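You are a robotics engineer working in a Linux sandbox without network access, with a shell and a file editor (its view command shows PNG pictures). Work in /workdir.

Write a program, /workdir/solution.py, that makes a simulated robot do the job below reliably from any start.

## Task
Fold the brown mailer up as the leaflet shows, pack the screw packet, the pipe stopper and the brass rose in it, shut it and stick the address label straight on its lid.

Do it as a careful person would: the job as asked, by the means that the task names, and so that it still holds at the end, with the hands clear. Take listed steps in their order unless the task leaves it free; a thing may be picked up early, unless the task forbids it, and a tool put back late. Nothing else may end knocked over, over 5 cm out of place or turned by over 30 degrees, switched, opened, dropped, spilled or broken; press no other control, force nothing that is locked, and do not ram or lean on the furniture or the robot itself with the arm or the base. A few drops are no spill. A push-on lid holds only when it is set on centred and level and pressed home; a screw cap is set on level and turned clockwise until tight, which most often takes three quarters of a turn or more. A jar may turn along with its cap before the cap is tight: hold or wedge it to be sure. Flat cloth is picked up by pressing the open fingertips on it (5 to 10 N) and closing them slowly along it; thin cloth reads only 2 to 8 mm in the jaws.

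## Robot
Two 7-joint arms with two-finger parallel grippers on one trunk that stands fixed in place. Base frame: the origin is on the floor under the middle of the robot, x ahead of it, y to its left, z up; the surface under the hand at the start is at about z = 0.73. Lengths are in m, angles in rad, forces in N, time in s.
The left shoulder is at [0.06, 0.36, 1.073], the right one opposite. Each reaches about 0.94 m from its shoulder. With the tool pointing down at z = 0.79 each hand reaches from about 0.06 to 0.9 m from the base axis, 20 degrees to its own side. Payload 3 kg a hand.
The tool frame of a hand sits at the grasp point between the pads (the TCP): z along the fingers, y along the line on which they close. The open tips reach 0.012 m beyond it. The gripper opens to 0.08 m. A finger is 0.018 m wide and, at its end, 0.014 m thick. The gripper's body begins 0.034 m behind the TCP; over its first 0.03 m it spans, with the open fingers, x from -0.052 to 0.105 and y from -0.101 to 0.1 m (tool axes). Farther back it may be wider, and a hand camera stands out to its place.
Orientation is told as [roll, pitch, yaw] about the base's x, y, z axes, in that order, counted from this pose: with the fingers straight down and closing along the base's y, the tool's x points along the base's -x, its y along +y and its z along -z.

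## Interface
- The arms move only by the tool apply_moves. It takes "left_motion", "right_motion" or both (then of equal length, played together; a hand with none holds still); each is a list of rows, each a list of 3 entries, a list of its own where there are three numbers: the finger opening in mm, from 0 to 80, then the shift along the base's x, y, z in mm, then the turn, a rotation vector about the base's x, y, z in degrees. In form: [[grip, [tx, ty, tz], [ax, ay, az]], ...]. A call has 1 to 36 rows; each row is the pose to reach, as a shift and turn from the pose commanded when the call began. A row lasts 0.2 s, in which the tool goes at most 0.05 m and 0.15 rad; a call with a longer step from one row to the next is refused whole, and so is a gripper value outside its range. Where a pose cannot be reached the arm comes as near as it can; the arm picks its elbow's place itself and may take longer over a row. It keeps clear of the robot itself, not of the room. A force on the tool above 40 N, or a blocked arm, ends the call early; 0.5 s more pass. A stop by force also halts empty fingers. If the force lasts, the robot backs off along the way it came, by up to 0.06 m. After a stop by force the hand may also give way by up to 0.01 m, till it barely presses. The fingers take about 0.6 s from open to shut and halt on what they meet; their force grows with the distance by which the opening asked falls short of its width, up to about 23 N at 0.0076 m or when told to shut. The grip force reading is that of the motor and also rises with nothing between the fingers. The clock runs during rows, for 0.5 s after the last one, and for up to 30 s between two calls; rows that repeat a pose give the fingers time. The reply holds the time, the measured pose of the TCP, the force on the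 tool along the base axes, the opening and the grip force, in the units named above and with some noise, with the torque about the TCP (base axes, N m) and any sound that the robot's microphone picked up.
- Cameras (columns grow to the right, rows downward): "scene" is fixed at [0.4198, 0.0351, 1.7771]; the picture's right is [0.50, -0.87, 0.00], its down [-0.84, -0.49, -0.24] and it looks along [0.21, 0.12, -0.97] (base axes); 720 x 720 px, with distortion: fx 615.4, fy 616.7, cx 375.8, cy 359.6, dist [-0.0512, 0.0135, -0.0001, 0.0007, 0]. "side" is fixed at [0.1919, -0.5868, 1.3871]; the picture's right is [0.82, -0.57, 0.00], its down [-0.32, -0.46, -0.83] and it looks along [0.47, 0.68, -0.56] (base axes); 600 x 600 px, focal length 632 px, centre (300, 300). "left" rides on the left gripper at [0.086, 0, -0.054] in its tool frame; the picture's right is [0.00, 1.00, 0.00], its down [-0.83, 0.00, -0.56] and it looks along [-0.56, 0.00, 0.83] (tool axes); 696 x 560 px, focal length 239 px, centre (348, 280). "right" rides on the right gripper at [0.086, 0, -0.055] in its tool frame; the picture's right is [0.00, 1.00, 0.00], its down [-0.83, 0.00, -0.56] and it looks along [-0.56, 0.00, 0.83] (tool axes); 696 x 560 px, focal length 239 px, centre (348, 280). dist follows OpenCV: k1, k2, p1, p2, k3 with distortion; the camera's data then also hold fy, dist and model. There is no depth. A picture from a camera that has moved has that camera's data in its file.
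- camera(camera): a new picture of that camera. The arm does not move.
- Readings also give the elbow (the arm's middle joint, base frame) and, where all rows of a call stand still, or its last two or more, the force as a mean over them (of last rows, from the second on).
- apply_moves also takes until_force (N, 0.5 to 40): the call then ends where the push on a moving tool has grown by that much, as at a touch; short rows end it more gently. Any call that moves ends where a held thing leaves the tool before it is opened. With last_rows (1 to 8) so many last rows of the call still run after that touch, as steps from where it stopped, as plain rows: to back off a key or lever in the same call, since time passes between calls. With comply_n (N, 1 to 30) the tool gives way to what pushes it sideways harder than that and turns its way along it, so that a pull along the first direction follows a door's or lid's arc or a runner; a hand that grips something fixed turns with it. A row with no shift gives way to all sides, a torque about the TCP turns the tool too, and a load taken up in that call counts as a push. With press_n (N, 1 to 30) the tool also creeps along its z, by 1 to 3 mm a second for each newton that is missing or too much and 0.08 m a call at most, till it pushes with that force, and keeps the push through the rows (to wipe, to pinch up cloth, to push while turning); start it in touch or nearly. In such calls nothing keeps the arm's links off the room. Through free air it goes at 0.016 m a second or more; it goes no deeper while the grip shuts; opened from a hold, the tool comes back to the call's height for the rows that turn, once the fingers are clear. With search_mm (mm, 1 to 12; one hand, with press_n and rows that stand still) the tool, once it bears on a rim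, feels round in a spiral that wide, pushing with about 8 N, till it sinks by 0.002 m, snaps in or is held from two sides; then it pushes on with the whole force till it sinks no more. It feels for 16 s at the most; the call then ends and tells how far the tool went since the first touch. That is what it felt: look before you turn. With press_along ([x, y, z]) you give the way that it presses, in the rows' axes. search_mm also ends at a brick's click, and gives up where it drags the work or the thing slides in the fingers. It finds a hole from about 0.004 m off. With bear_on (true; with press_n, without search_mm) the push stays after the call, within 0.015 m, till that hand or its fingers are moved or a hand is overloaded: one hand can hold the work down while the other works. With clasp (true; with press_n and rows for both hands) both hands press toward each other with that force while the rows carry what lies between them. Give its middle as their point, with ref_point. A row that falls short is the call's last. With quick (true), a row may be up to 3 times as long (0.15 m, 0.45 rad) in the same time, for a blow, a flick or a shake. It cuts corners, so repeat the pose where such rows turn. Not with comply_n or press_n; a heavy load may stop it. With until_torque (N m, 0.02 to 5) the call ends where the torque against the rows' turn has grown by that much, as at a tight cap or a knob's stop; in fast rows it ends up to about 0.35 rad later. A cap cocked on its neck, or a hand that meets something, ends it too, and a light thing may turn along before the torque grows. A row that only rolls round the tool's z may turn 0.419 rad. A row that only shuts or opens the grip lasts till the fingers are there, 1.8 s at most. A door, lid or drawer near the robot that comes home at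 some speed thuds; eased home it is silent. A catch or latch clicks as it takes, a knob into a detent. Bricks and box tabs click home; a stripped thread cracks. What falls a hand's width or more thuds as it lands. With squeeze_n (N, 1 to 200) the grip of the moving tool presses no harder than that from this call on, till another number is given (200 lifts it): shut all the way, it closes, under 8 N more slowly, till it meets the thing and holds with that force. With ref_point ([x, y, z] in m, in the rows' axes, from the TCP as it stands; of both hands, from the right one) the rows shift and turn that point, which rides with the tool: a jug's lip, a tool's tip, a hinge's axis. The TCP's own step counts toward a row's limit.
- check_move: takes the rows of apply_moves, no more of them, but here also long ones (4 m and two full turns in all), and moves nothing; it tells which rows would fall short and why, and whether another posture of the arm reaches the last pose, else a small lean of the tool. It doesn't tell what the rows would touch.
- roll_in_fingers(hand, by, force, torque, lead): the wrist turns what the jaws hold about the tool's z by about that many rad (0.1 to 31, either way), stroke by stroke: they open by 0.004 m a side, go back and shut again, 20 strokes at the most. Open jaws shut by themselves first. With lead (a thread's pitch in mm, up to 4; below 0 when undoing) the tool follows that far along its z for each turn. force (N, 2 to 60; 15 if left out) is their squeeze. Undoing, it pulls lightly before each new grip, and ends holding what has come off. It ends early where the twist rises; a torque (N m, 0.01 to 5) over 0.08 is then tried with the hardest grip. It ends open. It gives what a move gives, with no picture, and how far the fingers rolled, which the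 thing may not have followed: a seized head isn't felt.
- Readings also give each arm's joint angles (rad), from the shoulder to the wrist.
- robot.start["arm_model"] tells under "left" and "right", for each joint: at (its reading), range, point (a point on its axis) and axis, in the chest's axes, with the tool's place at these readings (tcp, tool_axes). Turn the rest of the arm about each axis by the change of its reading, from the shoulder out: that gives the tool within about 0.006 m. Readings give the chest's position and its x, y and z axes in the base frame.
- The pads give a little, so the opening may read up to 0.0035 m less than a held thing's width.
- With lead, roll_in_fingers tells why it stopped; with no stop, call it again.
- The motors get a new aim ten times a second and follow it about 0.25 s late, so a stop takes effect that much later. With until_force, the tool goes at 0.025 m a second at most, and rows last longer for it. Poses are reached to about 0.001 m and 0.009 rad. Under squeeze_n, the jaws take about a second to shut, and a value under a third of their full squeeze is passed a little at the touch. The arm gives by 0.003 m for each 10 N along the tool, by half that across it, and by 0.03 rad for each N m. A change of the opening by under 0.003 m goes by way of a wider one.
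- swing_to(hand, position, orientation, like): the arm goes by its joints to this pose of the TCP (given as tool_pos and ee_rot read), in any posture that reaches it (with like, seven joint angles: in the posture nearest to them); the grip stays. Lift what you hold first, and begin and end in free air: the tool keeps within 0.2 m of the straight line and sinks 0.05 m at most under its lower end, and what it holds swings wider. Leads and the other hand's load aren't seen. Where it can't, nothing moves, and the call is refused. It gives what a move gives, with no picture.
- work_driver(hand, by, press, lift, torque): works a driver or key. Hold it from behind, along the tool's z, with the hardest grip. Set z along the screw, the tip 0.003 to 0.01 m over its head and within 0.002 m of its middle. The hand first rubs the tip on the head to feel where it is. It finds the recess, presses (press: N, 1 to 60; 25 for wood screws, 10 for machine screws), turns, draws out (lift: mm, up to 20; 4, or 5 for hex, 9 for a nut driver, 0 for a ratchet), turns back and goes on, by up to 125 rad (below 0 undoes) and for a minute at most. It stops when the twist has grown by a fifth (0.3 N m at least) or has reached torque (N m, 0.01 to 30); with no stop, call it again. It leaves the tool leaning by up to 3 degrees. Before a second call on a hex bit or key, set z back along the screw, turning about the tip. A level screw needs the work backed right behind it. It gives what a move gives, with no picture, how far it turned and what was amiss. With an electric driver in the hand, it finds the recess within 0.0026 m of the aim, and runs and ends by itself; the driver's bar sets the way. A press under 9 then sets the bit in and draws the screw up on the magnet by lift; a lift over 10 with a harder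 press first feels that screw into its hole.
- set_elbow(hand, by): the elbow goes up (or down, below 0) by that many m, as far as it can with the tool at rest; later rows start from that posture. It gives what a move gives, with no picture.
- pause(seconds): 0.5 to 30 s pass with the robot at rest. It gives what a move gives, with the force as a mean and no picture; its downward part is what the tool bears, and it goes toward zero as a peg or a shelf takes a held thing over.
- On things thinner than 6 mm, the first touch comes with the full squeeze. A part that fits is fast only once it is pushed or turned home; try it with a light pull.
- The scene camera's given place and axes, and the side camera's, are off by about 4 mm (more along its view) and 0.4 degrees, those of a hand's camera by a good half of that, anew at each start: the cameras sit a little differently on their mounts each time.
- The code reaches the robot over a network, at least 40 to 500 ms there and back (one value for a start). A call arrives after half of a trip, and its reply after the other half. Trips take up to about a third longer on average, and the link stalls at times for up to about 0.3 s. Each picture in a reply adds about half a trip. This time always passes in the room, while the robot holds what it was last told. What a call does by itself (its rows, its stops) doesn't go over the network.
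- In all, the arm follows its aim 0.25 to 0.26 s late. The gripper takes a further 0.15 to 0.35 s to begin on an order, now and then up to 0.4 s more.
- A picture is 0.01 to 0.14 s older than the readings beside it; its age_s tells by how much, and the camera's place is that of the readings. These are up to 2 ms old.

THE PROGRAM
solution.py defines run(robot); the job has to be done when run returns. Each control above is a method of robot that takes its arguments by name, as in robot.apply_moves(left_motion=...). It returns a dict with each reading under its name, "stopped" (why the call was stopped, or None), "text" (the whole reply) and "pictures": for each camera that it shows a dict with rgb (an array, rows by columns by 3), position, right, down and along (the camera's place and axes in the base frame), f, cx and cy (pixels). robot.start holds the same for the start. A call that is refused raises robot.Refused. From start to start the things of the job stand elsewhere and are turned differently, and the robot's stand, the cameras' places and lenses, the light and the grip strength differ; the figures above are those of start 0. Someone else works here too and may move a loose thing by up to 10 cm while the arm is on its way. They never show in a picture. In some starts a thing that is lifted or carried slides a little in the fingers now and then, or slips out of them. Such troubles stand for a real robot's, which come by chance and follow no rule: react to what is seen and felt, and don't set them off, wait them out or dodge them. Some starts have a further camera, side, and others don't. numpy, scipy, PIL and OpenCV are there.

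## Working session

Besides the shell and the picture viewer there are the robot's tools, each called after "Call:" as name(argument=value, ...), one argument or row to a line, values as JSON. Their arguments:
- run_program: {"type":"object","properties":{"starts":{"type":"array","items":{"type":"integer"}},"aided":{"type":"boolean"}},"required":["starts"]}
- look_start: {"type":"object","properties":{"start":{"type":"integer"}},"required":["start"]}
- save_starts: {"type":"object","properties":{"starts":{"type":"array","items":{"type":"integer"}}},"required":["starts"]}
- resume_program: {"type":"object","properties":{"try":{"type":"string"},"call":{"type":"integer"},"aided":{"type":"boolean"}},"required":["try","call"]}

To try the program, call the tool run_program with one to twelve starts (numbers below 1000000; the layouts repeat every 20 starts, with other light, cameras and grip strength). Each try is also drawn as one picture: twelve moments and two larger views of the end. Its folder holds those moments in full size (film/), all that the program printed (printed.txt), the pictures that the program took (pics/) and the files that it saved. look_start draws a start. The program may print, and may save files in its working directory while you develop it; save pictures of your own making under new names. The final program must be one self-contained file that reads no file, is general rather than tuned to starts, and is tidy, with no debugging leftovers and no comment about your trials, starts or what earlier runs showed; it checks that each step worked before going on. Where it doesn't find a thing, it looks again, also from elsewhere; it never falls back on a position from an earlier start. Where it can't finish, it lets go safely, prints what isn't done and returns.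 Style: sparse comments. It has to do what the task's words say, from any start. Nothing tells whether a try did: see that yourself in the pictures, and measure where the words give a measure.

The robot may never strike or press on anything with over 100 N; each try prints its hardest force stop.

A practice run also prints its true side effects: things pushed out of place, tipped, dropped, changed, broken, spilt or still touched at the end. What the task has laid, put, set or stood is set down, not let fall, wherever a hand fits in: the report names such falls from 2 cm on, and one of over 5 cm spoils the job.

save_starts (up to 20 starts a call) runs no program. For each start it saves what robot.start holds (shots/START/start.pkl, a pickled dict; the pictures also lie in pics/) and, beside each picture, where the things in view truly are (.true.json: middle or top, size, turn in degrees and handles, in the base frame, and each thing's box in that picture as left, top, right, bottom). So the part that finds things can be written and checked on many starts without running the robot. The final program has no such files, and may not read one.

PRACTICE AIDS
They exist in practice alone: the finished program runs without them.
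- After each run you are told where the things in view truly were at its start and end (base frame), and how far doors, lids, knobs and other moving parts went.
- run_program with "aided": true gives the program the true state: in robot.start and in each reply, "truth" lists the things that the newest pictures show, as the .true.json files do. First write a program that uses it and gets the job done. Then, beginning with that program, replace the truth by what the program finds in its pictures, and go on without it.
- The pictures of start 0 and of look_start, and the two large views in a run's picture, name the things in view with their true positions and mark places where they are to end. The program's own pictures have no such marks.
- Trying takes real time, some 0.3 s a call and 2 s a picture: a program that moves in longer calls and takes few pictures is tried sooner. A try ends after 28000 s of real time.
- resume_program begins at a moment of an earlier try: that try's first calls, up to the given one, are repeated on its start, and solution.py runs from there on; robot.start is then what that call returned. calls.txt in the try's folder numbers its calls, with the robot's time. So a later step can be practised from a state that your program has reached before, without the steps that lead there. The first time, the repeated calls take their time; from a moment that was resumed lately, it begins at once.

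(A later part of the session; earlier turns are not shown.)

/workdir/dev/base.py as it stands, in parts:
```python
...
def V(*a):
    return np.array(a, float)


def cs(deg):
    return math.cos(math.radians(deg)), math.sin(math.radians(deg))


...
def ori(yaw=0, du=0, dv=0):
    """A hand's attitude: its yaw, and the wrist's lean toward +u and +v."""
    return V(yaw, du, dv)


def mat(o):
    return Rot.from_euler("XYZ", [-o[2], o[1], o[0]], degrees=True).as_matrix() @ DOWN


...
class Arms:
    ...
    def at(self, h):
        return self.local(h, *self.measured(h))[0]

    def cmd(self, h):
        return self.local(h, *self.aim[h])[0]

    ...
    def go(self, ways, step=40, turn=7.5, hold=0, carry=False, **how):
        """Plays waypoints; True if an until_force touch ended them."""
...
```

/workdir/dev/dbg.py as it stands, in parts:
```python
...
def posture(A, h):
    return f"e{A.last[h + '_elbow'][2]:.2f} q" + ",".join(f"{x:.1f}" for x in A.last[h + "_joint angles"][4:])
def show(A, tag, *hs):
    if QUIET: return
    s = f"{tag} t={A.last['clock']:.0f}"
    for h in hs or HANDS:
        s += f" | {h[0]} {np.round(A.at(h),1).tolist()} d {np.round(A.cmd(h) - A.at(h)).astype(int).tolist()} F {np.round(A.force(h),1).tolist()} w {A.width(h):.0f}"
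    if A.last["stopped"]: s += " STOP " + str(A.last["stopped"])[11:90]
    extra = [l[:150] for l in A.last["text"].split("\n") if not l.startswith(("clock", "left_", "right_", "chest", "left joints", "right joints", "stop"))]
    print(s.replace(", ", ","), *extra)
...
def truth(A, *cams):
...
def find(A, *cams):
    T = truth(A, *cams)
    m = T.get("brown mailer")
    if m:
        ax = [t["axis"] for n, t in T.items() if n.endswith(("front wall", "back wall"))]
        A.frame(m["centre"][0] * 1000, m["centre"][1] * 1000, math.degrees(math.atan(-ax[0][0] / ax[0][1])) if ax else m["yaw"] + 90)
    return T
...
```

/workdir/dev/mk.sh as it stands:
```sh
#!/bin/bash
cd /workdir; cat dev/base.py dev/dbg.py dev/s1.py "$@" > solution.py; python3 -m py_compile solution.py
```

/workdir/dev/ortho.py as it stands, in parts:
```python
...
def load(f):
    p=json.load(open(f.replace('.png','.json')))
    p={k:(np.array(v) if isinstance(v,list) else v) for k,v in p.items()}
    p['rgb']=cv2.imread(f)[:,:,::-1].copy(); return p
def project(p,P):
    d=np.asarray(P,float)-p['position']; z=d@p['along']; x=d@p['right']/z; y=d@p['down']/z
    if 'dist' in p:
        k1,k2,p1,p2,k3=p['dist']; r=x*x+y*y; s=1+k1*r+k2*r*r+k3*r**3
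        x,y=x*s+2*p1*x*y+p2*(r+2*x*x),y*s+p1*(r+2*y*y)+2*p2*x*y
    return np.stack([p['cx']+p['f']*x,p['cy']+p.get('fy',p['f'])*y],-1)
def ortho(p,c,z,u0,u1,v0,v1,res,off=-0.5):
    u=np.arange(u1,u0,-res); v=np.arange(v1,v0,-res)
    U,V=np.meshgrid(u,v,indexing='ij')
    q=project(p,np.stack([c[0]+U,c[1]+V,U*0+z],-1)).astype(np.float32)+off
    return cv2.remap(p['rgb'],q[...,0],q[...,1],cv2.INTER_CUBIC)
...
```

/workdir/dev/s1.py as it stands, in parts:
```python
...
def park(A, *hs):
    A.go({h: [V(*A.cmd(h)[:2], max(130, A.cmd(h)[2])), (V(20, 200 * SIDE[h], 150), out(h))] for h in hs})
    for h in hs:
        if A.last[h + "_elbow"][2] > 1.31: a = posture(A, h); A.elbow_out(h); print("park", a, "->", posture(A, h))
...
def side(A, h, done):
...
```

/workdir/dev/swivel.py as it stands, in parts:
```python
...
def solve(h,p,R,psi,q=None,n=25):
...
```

```bash
cd /workdir
cat dev/ortho.py; python3 - <<'E'
import cv2,glob,json
fs=[]
for f in sorted(glob.glob('/workdir/runs/06[25]_start8/pics/*_right.png')):
    j=json.load(open(f[:-4]+'.json')); print(f[-28:], [round(x,3) for x in j['position']], [round(x,2) for x in j['along']]) if j['position'][1]<-0.25 else None
for i in (0,7):
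    for f in glob.glob(f'/workdir/shots/{i}/pics/*side.true.json'):
        print([t for t in json.load(open(f))['things'] if 'label' in t['name']])
E
```

```text
import json,numpy as np,cv2
def load(f):
    p=json.load(open(f.replace('.png','.json')))
    p={k:(np.array(v) if isinstance(v,list) else v) for k,v in p.items()}
    p['rgb']=cv2.imread(f)[:,:,::-1].copy(); return p
def project(p,P):
    d=np.asarray(P,float)-p['position']; z=d@p['along']; x=d@p['right']/z; y=d@p['down']/z
    if 'dist' in p:
        k1,k2,p1,p2,k3=p['dist']; r=x*x+y*y; s=1+k1*r+k2*r*r+k3*r**3
        x,y=x*s+2*p1*x*y+p2*(r+2*x*x),y*s+p1*(r+2*y*y)+2*p2*x*y
    return np.stack([p['cx']+p['f']*x,p['cy']+p.get('fy',p['f'])*y],-1)
def ortho(p,c,z,u0,u1,v0,v1,res,off=-0.5):
    u=np.arange(u1,u0,-res); v=np.arange(v1,v0,-res)
    U,V=np.meshgrid(u,v,indexing='ij')
    q=project(p,np.stack([c[0]+U,c[1]+V,U*0+z],-1)).astype(np.float32)+off
    return cv2.remap(p['rgb'],q[...,0],q[...,1],cv2.INTER_CUBIC)
def grid(im,u0,u1,v0,v1,res,step=0.01):
    im=im.copy(); o=im.copy()
    for u in np.arange(np.ceil(u0/step),u1/step)*step:
        y=int(round((u1-u)/res)); cv2.line(o,(0,y),(im.shape[1],y),(255,255,255),1); cv2.putText(im,f'{u*1000:.0f}',(0,y+4),0,0.4,(255,255,0)); cv2.putText(o,f'{u*1000:.0f}',(0,y+4),0,0.4,(255,255,0))
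    for v in np.arange(np.ceil(v0/step),v1/step)*step:
        x=int(round((v1-v)/res)); cv2.line(o,(x,12),(x,im.shape[0]),(255,255,255),1); cv2.putText(im,f'{v*1000:.0f}',(x-10,10),0,0.35,(255,255,0)); cv2.putText(o,f'{v*1000:.0f}',(x-10,10),0,0.35,(255,255,0))
    return cv2.addWeighted(im,0.75,o,0.25,0)
62_start8/pics/209_right.png [0.459, -0.326, 0.96] [-0.0, 0.56, -0.83]
62_start8/pics/257_right.png [0.441, -0.261, 0.887] [0.02, 0.83, -0.55]
62_start8/pics/263_right.png [0.433, -0.308, 0.904] [0.02, 0.7, -0.72]
62_start8/pics/299_right.png [0.334, -0.266, 0.83] [0.57, -0.01, -0.82]
62_start8/pics/314_right.png [0.351, -0.281, 0.853] [0.6, 0.4, -0.69]
65_start8/pics/365_right.png [0.467, -0.326, 0.96] [0.0, 0.57, -0.82]
[{'name': 'address label', 'centre': [0.639, -0.314, 0.817], 'size': [0.08, 0.044, 0.0], 'yaw': -90.0, 'tilt': 0, 'foot_top_z': [0.817, 0.818], 'box': [449, 447, 529, 511]}, {'name': 'label feeder', 'centre': [0.7, -0.314, 0.779], 'size': [0.12, 0.118, 0.075], 'yaw': -90.0, 'tilt': 0, 'foot_top_z': [0.742, 0.817], 'box': [449, 408, 596, 549]}]
[{'name': 'address label', 'centre': [0.543, -0.34, 0.817], 'size': [0.08, 0.044, 0.0], 'yaw': -90.0, 'tilt': 0, 'foot_top_z': [0.817, 0.818], 'box': [435, 423, 519, 494]}, {'name': 'label feeder', 'centre': [0.604, -0.34, 0.779], 'size': [0.12, 0.118, 0.075], 'yaw': -90.0, 'tilt': 0, 'foot_top_z': [0.742, 0.817], 'box': [437, 376, 592, 528]}]
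```

```bash
cd /workdir; python3 - <<'E'
import sys; sys.path.insert(0,'dev')
import cv2, numpy as np, ortho
out=[]
for f in ('062_start8/pics/209_right.png','062_start8/pics/353_right.png','062_start8/pics/299_right.png','062_start8/pics/314_right.png'):
    p=ortho.load('runs/'+f); c=ortho.project(p,[0.5,-0.34,0.81]).astype(int)
    im=cv2.copyMakeBorder(p['rgb'],200,200,200,200,0)[c[1]+80:c[1]+320,c[0]+80:c[0]+320]
    out.append(cv2.resize(im,(480,480),interpolation=cv2.INTER_CUBIC))
for i in (0,7):
    import glob
    p=ortho.load(glob.glob(f'shots/{i}/pics/*side.png')[0]); c=ortho.project(p,[0.65,-0.314,0.80] if i==0 else [0.56,-0.34,0.80]).astype(int)
    im=cv2.copyMakeBorder(p['rgb'],200,200,200,200,0)[c[1]+120:c[1]+280,c[0]+120:c[0]+280]
    out.append(cv2.resize(im,(480,480),interpolation=cv2.INTER_CUBIC))
cv2.imwrite('dev/a.png',np.vstack([np.hstack(out[:3]),np.hstack(out[3:])])[:,:,::-1])
E
```

```text
(no output)
```

View /workdir/dev/a.png

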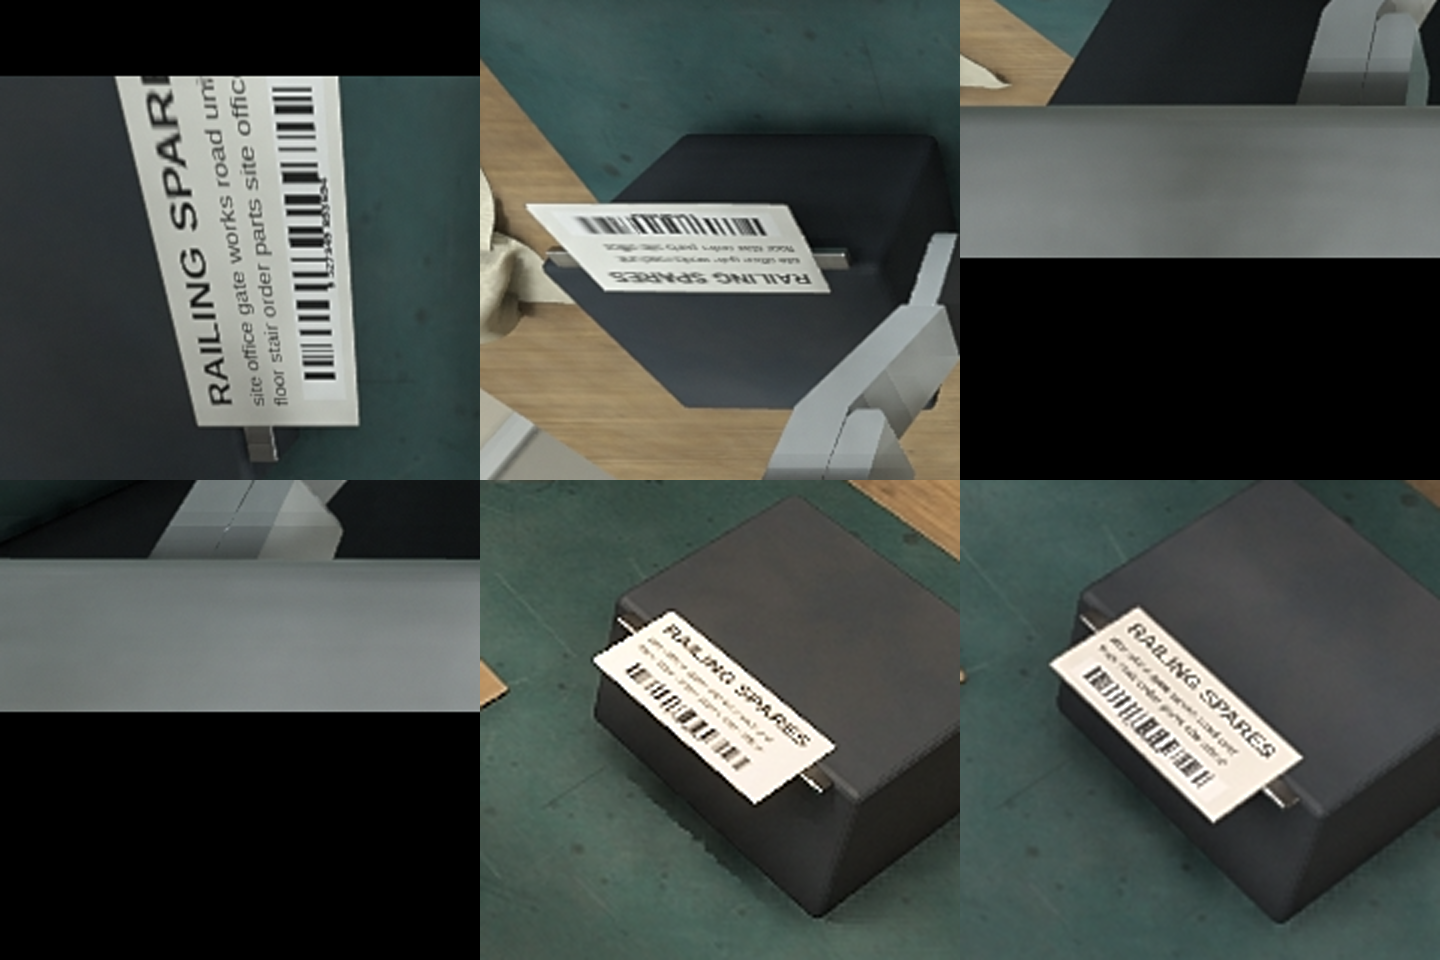

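```bash
cd /workdir; python3 - <<'E'
import sys; sys.path.insert(0,'dev')
import cv2, numpy as np, ortho
P=[ortho.load('runs/062_start8/pics/'+f) for f in ('209_right.png','353_right.png')]
C=[ortho.project(p,[0.5,-0.34,0.81]).astype(int) for p in P]
def ray(i,x,y):
    p=P[i]; px=C[i][0]-120+x/2; py=C[i][1]-120+y/2
    d=p['along']+p['right']*(px-p['cx'])/p['f']+p['down']*(py-p['cy'])/p['f']; return p['position'],d/np.linalg.norm(d)
def tri(a,b):
    A=np.zeros((3,3));B=np.zeros(3)
    for o,d in (ray(0,*a),ray(1,b[0]-480,b[1])):
        M=np.eye(3)-np.outer(d,d);A+=M;B+=M@o
    return ((np.linalg.solve(A,B)-[0.493,-0.34,0.742])*1000).round(1)
print('label near',tri((358,425),(788,206)),'far',tri((198,427),(832,292)))
print('bar near',tri((278,462),(847,253)),'bar far',tri((250,462),(850,268)))
E
```

```text
label near [-20.5  39.1  77.5] far [23.  39.4 77.9]
bar near [ 3.4 49.3 76.1] bar far [10.8 48.8 76.8]
```

```bash
cd /workdir; cat > dev/x_label.py <<'E'
def main(A):
    T = find(A, "scene", "side")
    m = np.array(T["brown mailer"]["centre"])
    x0 = round(m[0] * 1000); rose = T.get("brass rose", {"centre": [0, 0]})["centre"]
    front, lean = {(538, 1): (True, 45), (538, 0): (True, 55), (488, 1): (False, 45), (488, 0): (True, 35)}[x0, int(rose[0] > 0.52)]
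    L = V(55, -300, 75)
    print("variant", front, lean)
    h = "right"
    park(A, "left", "right")
    A.go({"left": (V(60, -150, 130), ori(-90, 0, 10))})
    if front: o, p, fw = out(h, 0, -lean), L + X * -13, X
    else: o, p, fw = ori(0, 0, -lean), L + V(-14, -31, 0), Y
    z = mat(o)[:, 2]
    A.go({h: [(V(0, -260, 160), o, 30), p - z * 45, p - z * 8, p]}, hold=1); show(A, "at", h); print(posture(A, h))
    def look():
        T = truth(A, h, "left"); t = T.get("address label")
        if t: print("label", np.round(A.F.T @ (np.array(t["centre"]) * 1000 - A.O) - A.at(h), 1), t["yaw"], t["tilt"], t["size"])
    A.go({h: (None, None, 0)}, hold=3, squeeze_n=5); show(A, "shut", h); look()
    A.go({h: [p + Z * 40]}, step=4, hold=1); show(A, "up", h); look()
    q = V(100, -300, 63) if front else V(120, -335, 63)
    A.go({h: [q + Z * 50, q + Z * (14 * cs(lean)[1] + 3)]}, step=8, hold=2); show(A, "down", h); look()
    A.go({h: (None, None, 8)}, hold=3); A.go({h: A.cmd(h) - fw * 25 + Z * 8}, step=4, hold=1); show(A, "off", h); look()
E
dev/mk.sh dev/x_label.py
```

```text
(no output)
```

Call:
run_program(
  starts=[4,9,7,18],
  aided=true,
)

```text
start 4: the program ran to its end; ended at 34 s after 20 calls; force stops 0; side effects: parcel label feed is still touched; parcel label is still touched; picture: runs/066_start4/film.png
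truly, at the start (base frame, m): brown mailer middle [0.538, -0.04, 0.743], turned -90.0 degrees; screw packet middle [0.724, 0.279, 0.75], turned 75.0 degrees; brown mailer inside top [0.542, -0.04, 0.745], turned -90.0 degrees; pipe stopper middle [0.741, 0.197, 0.75], turned 131.0 degrees; brass rose middle [0.54, 0.261, 0.75], turned -79.0 degrees; address label middle [0.593, -0.34, 0.817], turned -90.0 degrees; brown mailer right wall top middle [0.538, -0.191, 0.743], turned to -0.0 degrees (shut 90.0, open 0.0); brown mailer right back ear middle [0.618, -0.147, 0.743], turned to 0.0 degrees (shut 90.0, open 0.0); brown mailer right inner wall middle [0.538, -0.223, 0.743], turned to -0.0 degrees (shut 90.0, open 0.0); brown mailer right outer wall middle [0.538, -0.158, 0.743], turned to 0.0 degrees (shut 90.0, open 0.0); label feeder middle [0.654, -0.34, 0.779], turned -90.0 degrees; brown mailer left inner wall middle [0.538, 0.143, 0.743], turned to -0.0 degrees (shut 90.0, open 0.0); brown mailer right lid wing middle [0.699, -0.138, 0.743], turned to 0.0 degrees (shut 90.0, open 0.0); brown mailer right front ear middle [0.458, -0.147, 0.743], turned to -0.0 degrees (shut 90.0, open 0.0); brown mailer left wall top middle [0.538, 0.111, 0.743], turned to -0.0 degrees (shut 90.0, open 0.0); brown mailer back wall middle [0.619, -0.04, 0.743], turned to -0.0 degrees (shut 90.0, open 0.0)
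truly, at the end (base frame, m): brown mailer middle [0.538, -0.04, 0.743], turned -90.0 degrees; screw packet middle [0.724, 0.279, 0.75], turned 75.0 degrees; brown mailer inside top [0.542, -0.04, 0.745], turned -90.0 degrees; pipe stopper middle [0.741, 0.197, 0.75], turned 131.0 degrees; brass rose middle [0.54, 0.261, 0.75], turned -79.0 degrees; address label middle [0.624, -0.342, 0.826], turned -90.0 degrees; label feeder middle [0.655, -0.34, 0.779], turned -90.0 degrees; brown mailer right back ear middle [0.618, -0.147, 0.743], turned to 0.0 degrees (shut 90.0, open 0.0); brown mailer right wall top middle [0.538, -0.191, 0.743], turned to 0.0 degrees (shut 90.0, open 0.0); brown mailer right outer wall middle [0.538, -0.158, 0.743], turned to -0.0 degrees (shut 90.0, open 0.0); brown mailer right inner wall middle [0.538, -0.223, 0.743], turned to 0.0 degrees (shut 90.0, open 0.0); brown mailer right lid wing middle [0.699, -0.138, 0.743], turned to 0.0 degrees (shut 90.0, open 0.0); brown mailer right front ear middle [0.459, -0.147, 0.743], turned to -0.0 degrees (shut 90.0, open 0.0); brown mailer back wall middle [0.619, -0.04, 0.743], turned to -0.0 degrees (shut 90.0, open 0.0); teal job board middle [0.613, -0.04, 0.736], turned -90.0 degrees; brown mailer lid middle [0.699, -0.04, 0.743], turned to 0.0 degrees (shut 90.0, open 0.0)
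truly, parts that move: brown mailer right wall top turns from 90 (shut) to 0 (open) degrees: -0 at the start, -0 to -0 on the way, 0 at the end; brown mailer right back ear turns from 90 (shut) to 0 (open) degrees: 0 at the start, 0 to 0 on the way, 0 at the end; brown mailer right inner wall turns from 90 (shut) to 0 (open) degrees: -0 at the start, -0 to -0 on the way, 0 at the end; brown mailer right outer wall turns from 90 (shut) to 0 (open) degrees: 0 at the start, 0 to 0 on the way, -0 at the end; brown mailer left inner wall turns from 90 (shut) to 0 (open) degrees: -0 at the start, -0 to -0 on the way, -0 at the end; brown mailer right lid wing turns from 90 (shut) to 0 (open) degrees: 0 at the start, 0 to 0 on the way, 0 at the end; brown mailer right front ear turns from 90 (shut) to 0 (open) degrees: -0 at the start, -0 to -0 on the way, -0 at the end; brown mailer left wall top turns from 90 (shut) to 0 (open) degrees: -0 at the start, -0 to -0 on the way, -0 at the end
   T: box [538,-40,1] y0 t0
variant True 45
park e1.37 q-0.1,0.7,-1.1 -> e1.22 q-1.2,1.2,-0.4
park e1.37 q-0.0,0.6,-1.3 -> e1.19 q-1.3,1.3,-0.5
at t=16 | r [41.9,-298.1,74.8] d [0,-2,0] F [0.1,0.7,0.2] w 30
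e1.14 q-2.6,0.8,-0.1
shut t=20 | r [41.6,-298.0,75.0] d [0,-2,0] F [0.6,-1.1,-0.7] w 0
   T: box [0,0,1] y0 t0
label [10.4 -2.  -1. ] -90.0 18 [0.08, 0.044, 0.0]
up t=24 | r [42.3,-299.1,115.0] d [0,-1,0] F [-0.5,0.2,-0.6] w 0
   T: box [0,0,1] y0 t0
label [ 8.7 -1.9 -9. ] -90.0 47 [0.08, 0.044, 0.0]
down t=28 | r [100.7,-299.3,85.4] d [-1,-1,-9] F [2.5,-0.4,21.3] w 0
   T: box [0,0,1] y0 t0
label [11.3 -1.7 -1.4] -90.0 15 [0.08, 0.044, 0.0]
off t=33 | r [77.7,-299.8,87.6] d [-3,0,-4] F [8.7,1.7,11.1] w 7
   T: box [0,0,1] y0 t0
label [ 8.3 -2.2 -3.6] -90.0 16 [0.08, 0.044, 0.0]

start 9: the program ran to its end; ended at 39 s after 20 calls; force stops 0; side effects: parcel label feed is still touched; parcel label is still touched; picture: runs/066_start9/film.png
truly, at the start (base frame, m): brown mailer middle [0.538, -0.04, 0.743], turned -90.0 degrees; screw packet middle [0.719, 0.276, 0.75], turned -99.0 degrees; brown mailer inside top [0.542, -0.04, 0.745], turned -90.0 degrees; pipe stopper middle [0.598, 0.325, 0.75], turned -112.0 degrees; brass rose middle [0.5, 0.285, 0.75], turned 38.0 degrees; address label middle [0.593, -0.34, 0.817], turned -90.0 degrees; brown mailer right outer wall middle [0.538, -0.158, 0.743], turned to 0.0 degrees (shut 90.0, open 0.0); brown mailer right wall top middle [0.538, -0.191, 0.743], turned to -0.0 degrees (shut 90.0, open 0.0); brown mailer right back ear middle [0.618, -0.147, 0.743], turned to 0.0 degrees (shut 90.0, open 0.0); brown mailer right inner wall middle [0.538, -0.223, 0.743], turned to -0.0 degrees (shut 90.0, open 0.0); brown mailer right front ear middle [0.458, -0.147, 0.743], turned to -0.0 degrees (shut 90.0, open 0.0); brown mailer right lid wing middle [0.699, -0.138, 0.743], turned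 to 0.0 degrees (shut 90.0, open 0.0); brown mailer back wall middle [0.619, -0.04, 0.743], turned to -0.0 degrees (shut 90.0, open 0.0); label feeder middle [0.654, -0.34, 0.779], turned -90.0 degrees; teal job board middle [0.613, -0.04, 0.736], turned -90.0 degrees; brown mailer front wall middle [0.457, -0.04, 0.743], turned to 0.0 degrees (shut 90.0, open 0.0)
truly, at the end (base frame, m): brown mailer middle [0.538, -0.04, 0.743], turned -90.0 degrees; screw packet middle [0.719, 0.276, 0.75], turned -99.0 degrees; brown mailer inside top [0.542, -0.04, 0.745], turned -90.0 degrees; pipe stopper middle [0.598, 0.325, 0.75], turned -112.0 degrees; brass rose middle [0.5, 0.285, 0.75], turned 38.0 degrees; address label middle [0.626, -0.34, 0.824], turned -90.0 degrees; label feeder middle [0.654, -0.34, 0.779], turned -90.0 degrees; brown mailer right back ear middle [0.618, -0.147, 0.743], turned to 0.0 degrees (shut 90.0, open 0.0); brown mailer right wall top middle [0.538, -0.191, 0.743], turned to 0.0 degrees (shut 90.0, open 0.0); brown mailer right outer wall middle [0.538, -0.158, 0.743], turned to -0.0 degrees (shut 90.0, open 0.0); brown mailer right inner wall middle [0.538, -0.223, 0.743], turned to 0.0 degrees (shut 90.0, open 0.0); brown mailer right lid wing middle [0.699, -0.138, 0.743], turned to 0.0 degrees (shut 90.0, open 0.0); brown mailer back wall middle [0.619, -0.04, 0.743], turned to -0.0 degrees (shut 90.0, open 0.0); brown mailer right front ear middle [0.458, -0.147, 0.743], turned to -0.0 degrees (shut 90.0, open 0.0); teal job board middle [0.613, -0.04, 0.736], turned -90.0 degrees; brown mailer lid middle [0.698, -0.04, 0.743], turned to 0.0 degrees (shut 90.0, open 0.0)
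truly, parts that move: brown mailer right outer wall turns from 90 (shut) to 0 (open) degrees: 0 at the start, 0 to 0 on the way, -0 at the end; brown mailer right wall top turns from 90 (shut) to 0 (open) degrees: -0 at the start, -0 to -0 on the way, 0 at the end; brown mailer right back ear turns from 90 (shut) to 0 (open) degrees: 0 at the start, 0 to 0 on the way, 0 at the end; brown mailer right inner wall turns from 90 (shut) to 0 (open) degrees: -0 at the start, -0 to -0 on the way, 0 at the end; brown mailer right front ear turns from 90 (shut) to 0 (open) degrees: -0 at the start, -0 to -0 on the way, -0 at the end; brown mailer right lid wing turns from 90 (shut) to 0 (open) degrees: 0 at the start, 0 to 0 on the way, 0 at the end; brown mailer back wall turns from 90 (shut) to 0 (open) degrees: -0 at the start, -0 to -0 on the way, -0 at the end; brown mailer front wall turns from 90 (shut) to 0 (open) degrees: 0 at the start, 0 to 0 on the way, 0 at the end
   T: box [538,-40,1] y0 t0
variant True 55
park e1.37 q-0.0,0.7,-1.2 -> e1.22 q-1.2,1.2,-0.5
park e1.37 q-0.0,0.6,-1.3 -> e1.19 q-1.3,1.3,-0.5
at t=19 | r [37.5,-300.5,78.6] d [4,0,-4] F [-0.2,-0.8,-0.3] w 31 right hand out of reach, approached as far as the arm can: row 12 (row 12: joint 5 at its end (1 is at the shoulder); short by 0.005 m and 0.0 rad)
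e1.16 q-2.9,0.8,0.2
shut t=22 | r [37.6,-300.9,79.6] d [4,1,-5] F [1.9,-0.4,2.8] w 1
   T: box [0,0,1] y0 t0
label [17.4  0.9 -1.6] -90.0 0 [0.08, 0.044, 0.0]
up t=27 | r [38.2,-301.6,118.8] d [4,2,-4] F [0.0,-0.4,0.2] w 0
   T: box [0,0,1] y0 t0
label [ 14.8   1.6 -10.8] -90.0 37 [0.08, 0.044, 0.0]
down t=32 | r [95.7,-299.9,87.1] d [4,0,-10] F [-3.9,-3.3,18.7] w 0
   T: box [0,0,1] y0 t0
label [16.3  0.9 -5.1] -90.0 13 [0.08, 0.044, 0.0]
off t=38 | r [72.9,-300.7,90.5] d [2,1,-5] F [1.8,-0.3,2.3] w 8
   T: box [0,0,1] y0 t0
label [15.1  0.7 -8.5] -90.0 18 [0.08, 0.044, 0.0]

start 7: the program ran to its end; ended at 35 s after 20 calls; force stops 0; side effects: none; picture: runs/066_start7/film.png
truly, at the start (base frame, m): brown mailer middle [0.488, -0.04, 0.743], turned -90.0 degrees; screw packet middle [0.705, 0.31, 0.75], turned 72.0 degrees; brown mailer inside top [0.492, -0.04, 0.745], turned -90.0 degrees; pipe stopper middle [0.501, 0.304, 0.75], turned 102.0 degrees; brass rose middle [0.595, 0.252, 0.75], turned -63.0 degrees; address label middle [0.543, -0.34, 0.817], turned -90.0 degrees; label feeder middle [0.604, -0.34, 0.779], turned -90.0 degrees; brown mailer right back ear middle [0.568, -0.147, 0.743], turned to 0.0 degrees (shut 90.0, open 0.0); brown mailer right lid wing middle [0.649, -0.138, 0.743], turned to 0.0 degrees (shut 90.0, open 0.0); brown mailer right inner wall middle [0.488, -0.223, 0.743], turned to -0.0 degrees (shut 90.0, open 0.0); brown mailer right wall top middle [0.488, -0.191, 0.743], turned to -0.0 degrees (shut 90.0, open 0.0); brown mailer right outer wall middle [0.488, -0.158, 0.743], turned to 0.0 degrees (shut 90.0, open 0.0); brown mailer back wall middle [0.569, -0.04, 0.743], turned to -0.0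 degrees (shut 90.0, open 0.0); brown mailer lid middle [0.648, -0.04, 0.743], turned to -0.0 degrees (shut 90.0, open 0.0); brown mailer left inner wall middle [0.488, 0.143, 0.743], turned to -0.0 degrees (shut 90.0, open 0.0); teal job board middle [0.563, -0.04, 0.736], turned -90.0 degrees
truly, at the end (base frame, m): brown mailer middle [0.488, -0.04, 0.743], turned -90.0 degrees; screw packet middle [0.705, 0.31, 0.75], turned 72.0 degrees; brown mailer inside top [0.492, -0.04, 0.745], turned -90.0 degrees; pipe stopper middle [0.501, 0.304, 0.75], turned 102.0 degrees; brass rose middle [0.595, 0.252, 0.75], turned -63.0 degrees; address label middle [0.626, -0.349, 0.818], turned -90.0 degrees; label feeder middle [0.604, -0.34, 0.779], turned -90.0 degrees; brown mailer right back ear middle [0.568, -0.147, 0.743], turned to 0.0 degrees (shut 90.0, open 0.0); brown mailer right wall top middle [0.488, -0.191, 0.743], turned to 0.0 degrees (shut 90.0, open 0.0); brown mailer right outer wall middle [0.488, -0.158, 0.743], turned to -0.0 degrees (shut 90.0, open 0.0); brown mailer right inner wall middle [0.488, -0.223, 0.743], turned to 0.0 degrees (shut 90.0, open 0.0); brown mailer right lid wing middle [0.649, -0.138, 0.743], turned to 0.0 degrees (shut 90.0, open 0.0); brown mailer right front ear middle [0.408, -0.147, 0.743], turned to -0.0 degrees (shut 90.0, open 0.0); brown mailer back wall middle [0.569, -0.04, 0.743], turned to -0.0 degrees (shut 90.0, open 0.0); teal job board middle [0.563, -0.04, 0.736], turned -90.0 degrees; brown mailer lid middle [0.648, -0.04, 0.743], turned to 0.0 degrees (shut 90.0, open 0.0)
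truly, parts that move: brown mailer right back ear turns from 90 (shut) to 0 (open) degrees: 0 at the start, 0 to 0 on the way, 0 at the end; brown mailer right lid wing turns from 90 (shut) to 0 (open) degrees: 0 at the start, 0 to 0 on the way, 0 at the end; brown mailer right inner wall turns from 90 (shut) to 0 (open) degrees: -0 at the start, -0 to -0 on the way, 0 at the end; brown mailer right wall top turns from 90 (shut) to 0 (open) degrees: -0 at the start, -0 to -0 on the way, 0 at the end; brown mailer right outer wall turns from 90 (shut) to 0 (open) degrees: 0 at the start, 0 to 0 on the way, -0 at the end; brown mailer back wall turns from 90 (shut) to 0 (open) degrees: -0 at the start, -0 to -0 on the way, -0 at the end; brown mailer lid turns from 90 (shut) to 0 (open) degrees: -0 at the start, -0 to -0 on the way, 0 at the end; brown mailer left inner wall turns from 90 (shut) to 0 (open) degrees: -0 at the start, -0 to -0 on the way, -0 at the end
   T: box [488,-40,1] y0 t0
variant False 45
park e1.38 q-0.0,0.6,-1.1 -> e1.24 q-1.2,1.1,-0.4
park e1.38 q-0.0,0.6,-1.3 -> e1.24 q-1.2,1.1,-0.5
at t=18 | r [41.0,-330.2,73.4] d [0,-1,2] F [0.2,0.7,0.6] w 30
e1.12 q-0.8,0.8,0.1
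shut t=22 | r [40.8,-330.6,74.0] d [0,0,1] F [-0.3,0.7,1.2] w 2
   T: box [0,0,1] y0 t0
label [ 8.2 34.6 -7. ] -78.0 65 [0.08, 0.044, 0.0]
up t=25 | r [40.4,-331.2,114.7] d [1,0,0] F [0.3,-0.5,-0.1] w 0
   T: box [0,0,1] y0 t0
label [ 18.6  27.2 -16.7] -94.0 34 [0.08, 0.044, 0.0]
down t=30 | r [120.6,-337.3,85.7] d [-1,2,-10] F [-7.0,-5.2,26.6] w 1
   T: box [0,0,1] y0 t0
label [16.4 31.3 -1.7] -90.0 3 [0.08, 0.044, 0.0]
off t=35 | r [119.5,-360.0,83.7] d [1,0,0] F [0.1,0.4,-0.3] w 9
   T: box [0,0,1] y0 t0
label [18.5 51.  -7.7] -90.0 1 [0.08, 0.044, 0.0]

start 18: the program ran to its end; ended at 31 s after 16 calls; force stops 1, the hardest at 40 N; side effects: parcel label is still touched; picture: runs/066_start18/film.png
truly, at the start (base frame, m): brown mailer middle [0.488, -0.04, 0.743], turned -90.0 degrees; screw packet middle [0.604, 0.254, 0.75], turned 134.0 degrees; brown mailer inside top [0.492, -0.04, 0.745], turned -90.0 degrees; pipe stopper middle [0.733, 0.292, 0.75], turned -91.0 degrees; brass rose middle [0.451, 0.238, 0.75], turned 162.0 degrees; address label middle [0.543, -0.34, 0.817], turned -90.0 degrees; brown mailer right back ear middle [0.568, -0.147, 0.743], turned to 0.0 degrees (shut 90.0, open 0.0); label feeder middle [0.604, -0.34, 0.779], turned -90.0 degrees; brown mailer right lid wing middle [0.649, -0.138, 0.743], turned to 0.0 degrees (shut 90.0, open 0.0); brown mailer right wall top middle [0.488, -0.191, 0.743], turned to -0.0 degrees (shut 90.0, open 0.0); brown mailer right outer wall middle [0.488, -0.158, 0.743], turned to 0.0 degrees (shut 90.0, open 0.0); brown mailer right inner wall middle [0.488, -0.223, 0.743], turned to -0.0 degrees (shut 90.0, open 0.0); brown mailer left inner wall middle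 [0.488, 0.143, 0.743], turned to -0.0 degrees (shut 90.0, open 0.0); brown mailer left wall top middle [0.488, 0.111, 0.743], turned to -0.0 degrees (shut 90.0, open 0.0); brown mailer back wall middle [0.569, -0.04, 0.743], turned to -0.0 degrees (shut 90.0, open 0.0); brown mailer lid middle [0.648, -0.04, 0.743], turned to -0.0 degrees (shut 90.0, open 0.0)
truly, at the end (base frame, m): brown mailer middle [0.488, -0.04, 0.743], turned -90.0 degrees; screw packet middle [0.604, 0.254, 0.75], turned 134.0 degrees; brown mailer inside top [0.492, -0.04, 0.745], turned -90.0 degrees; pipe stopper middle [0.733, 0.292, 0.75], turned -91.0 degrees; brass rose middle [0.451, 0.238, 0.75], turned 162.0 degrees; address label middle [0.6, -0.34, 0.824], turned -90.0 degrees; label feeder middle [0.604, -0.34, 0.779], turned -90.0 degrees; brown mailer right back ear middle [0.568, -0.147, 0.743], turned to 0.0 degrees (shut 90.0, open 0.0); brown mailer right wall top middle [0.488, -0.191, 0.743], turned to 0.0 degrees (shut 90.0, open 0.0); brown mailer right outer wall middle [0.488, -0.158, 0.743], turned to -0.0 degrees (shut 90.0, open 0.0); brown mailer right inner wall middle [0.488, -0.223, 0.743], turned to 0.0 degrees (shut 90.0, open 0.0); brown mailer right lid wing middle [0.649, -0.138, 0.743], turned to 0.0 degrees (shut 90.0, open 0.0); brown mailer right front ear middle [0.409, -0.147, 0.743], turned to -0.0 degrees (shut 90.0, open 0.0); brown mailer back wall middle [0.569, -0.04, 0.743], turned to -0.0 degrees (shut 90.0, open 0.0); teal job board middle [0.563, -0.04, 0.736], turned -90.0 degrees; brown mailer lid middle [0.649, -0.04, 0.743], turned to 0.0 degrees (shut 90.0, open 0.0)
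truly, parts that move: brown mailer right back ear turns from 90 (shut) to 0 (open) degrees: 0 at the start, 0 to 0 on the way, 0 at the end; brown mailer right lid wing turns from 90 (shut) to 0 (open) degrees: 0 at the start, 0 to 0 on the way, 0 at the end; brown mailer right wall top turns from 90 (shut) to 0 (open) degrees: -0 at the start, -0 to -0 on the way, 0 at the end; brown mailer right outer wall turns from 90 (shut) to 0 (open) degrees: 0 at the start, 0 to 0 on the way, -0 at the end; brown mailer right inner wall turns from 90 (shut) to 0 (open) degrees: -0 at the start, -0 to -0 on the way, 0 at the end; brown mailer left inner wall turns from 90 (shut) to 0 (open) degrees: -0 at the start, -0 to -0 on the way, -0 at the end; brown mailer left wall top turns from 90 (shut) to 0 (open) degrees: -0 at the start, -0 to -0 on the way, -0 at the end; brown mailer back wall turns from 90 (shut) to 0 (open) degrees: -0 at the start, -0 to -0 on the way, -0 at the end
   T: box [488,-40,1] y0 t0
variant True 35
park e1.38 q-0.0,0.6,-1.1 -> e1.24 q-1.2,1.1,-0.4
park e1.38 q-0.0,0.6,-1.3 -> e1.24 q-1.2,1.1,-0.5
at t=18 | r [41.1,-298.8,76.3] d [1,-1,-1] F [0.1,-0.1,-0.7] w 30
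e1.21 q-2.3,0.8,-0.1
shut t=21 | r [41.4,-298.6,75.7] d [1,-1,-1] F [-0.2,0.6,-0.5] w 0
   T: box [0,0,1] y0 t0
label [11.6 -1.4 -3.7] -90.0 34 [0.08, 0.044, 0.0]
up t=25 | r [41.3,-299.9,113.9] d [1,0,1] F [-0.4,-0.3,0.0] w 0
   T: box [0,0,1] y0 t0
label [  8.7  -1.1 -13.9] -90.0 56 [0.08, 0.044, 0.0]
{}
TROUBLE stopped in row 14 (right hand): the force on the tool passed its limit at 40 N (the readings are from after the stop); the commanded pose is now the measured one
ABORT t=30 | l [59.3,-143.0,131.9] d [0,0,0] F [0.0,1.3,-0.6] w 80 | r [99.6,-298.3,83.6] d [0,0,0] F [-0.6,-0.2,1.0] w 0 STOP row 14 (right hand): the force on the tool passed its limit at 40 N (the readin
   T: box [0,0,1] y0 t0
```

```bash
cd /workdir; ls -ld --time-style=full-iso runs/06[6-9]* | awk '{print $7,$9}'
```

```text
01:45:43.182319831 runs/066_start18
01:46:00.534320429 runs/066_start4
01:45:30.446319392 runs/066_start7
01:46:11.070320792 runs/066_start9
```

```bash
cd /workdir
python3 - <<'E'
import sys,glob; sys.path.insert(0,'dev')
import cv2, numpy as np, ortho
rows=[]
for r in ('066_start4','066_start7'):
    R=sorted(glob.glob(f'runs/{r}/pics/*_right.png'))[-4:]; L=sorted(glob.glob(f'runs/{r}/pics/*_left.png'))[-4:]
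    a=[];b=[]
    for fr,fl in zip(R,L):
        pr=ortho.load(fr); pl=ortho.load(fl)
        d=pr['along']*0.83-pr['down']*0.56*-1
        tip=pr['position']+pr['along']*0.103+pr['down']*0.034
        for p,o,h in ((pr,a,130),(pl,b,70)):
            c=ortho.project(p,tip).astype(int)
            im=cv2.copyMakeBorder(p['rgb'],300,300,300,300,0)[c[1]+300-h:c[1]+300+h,c[0]+300-h:c[0]+300+h]
            o.append(cv2.resize(im,(330,330),interpolation=cv2.INTER_CUBIC))
    rows+= [np.hstack(a),np.hstack(b)]
cv2.imwrite('dev/a.png',np.vstack(rows)[:,:,::-1])
E
```

```text
(no output)
```

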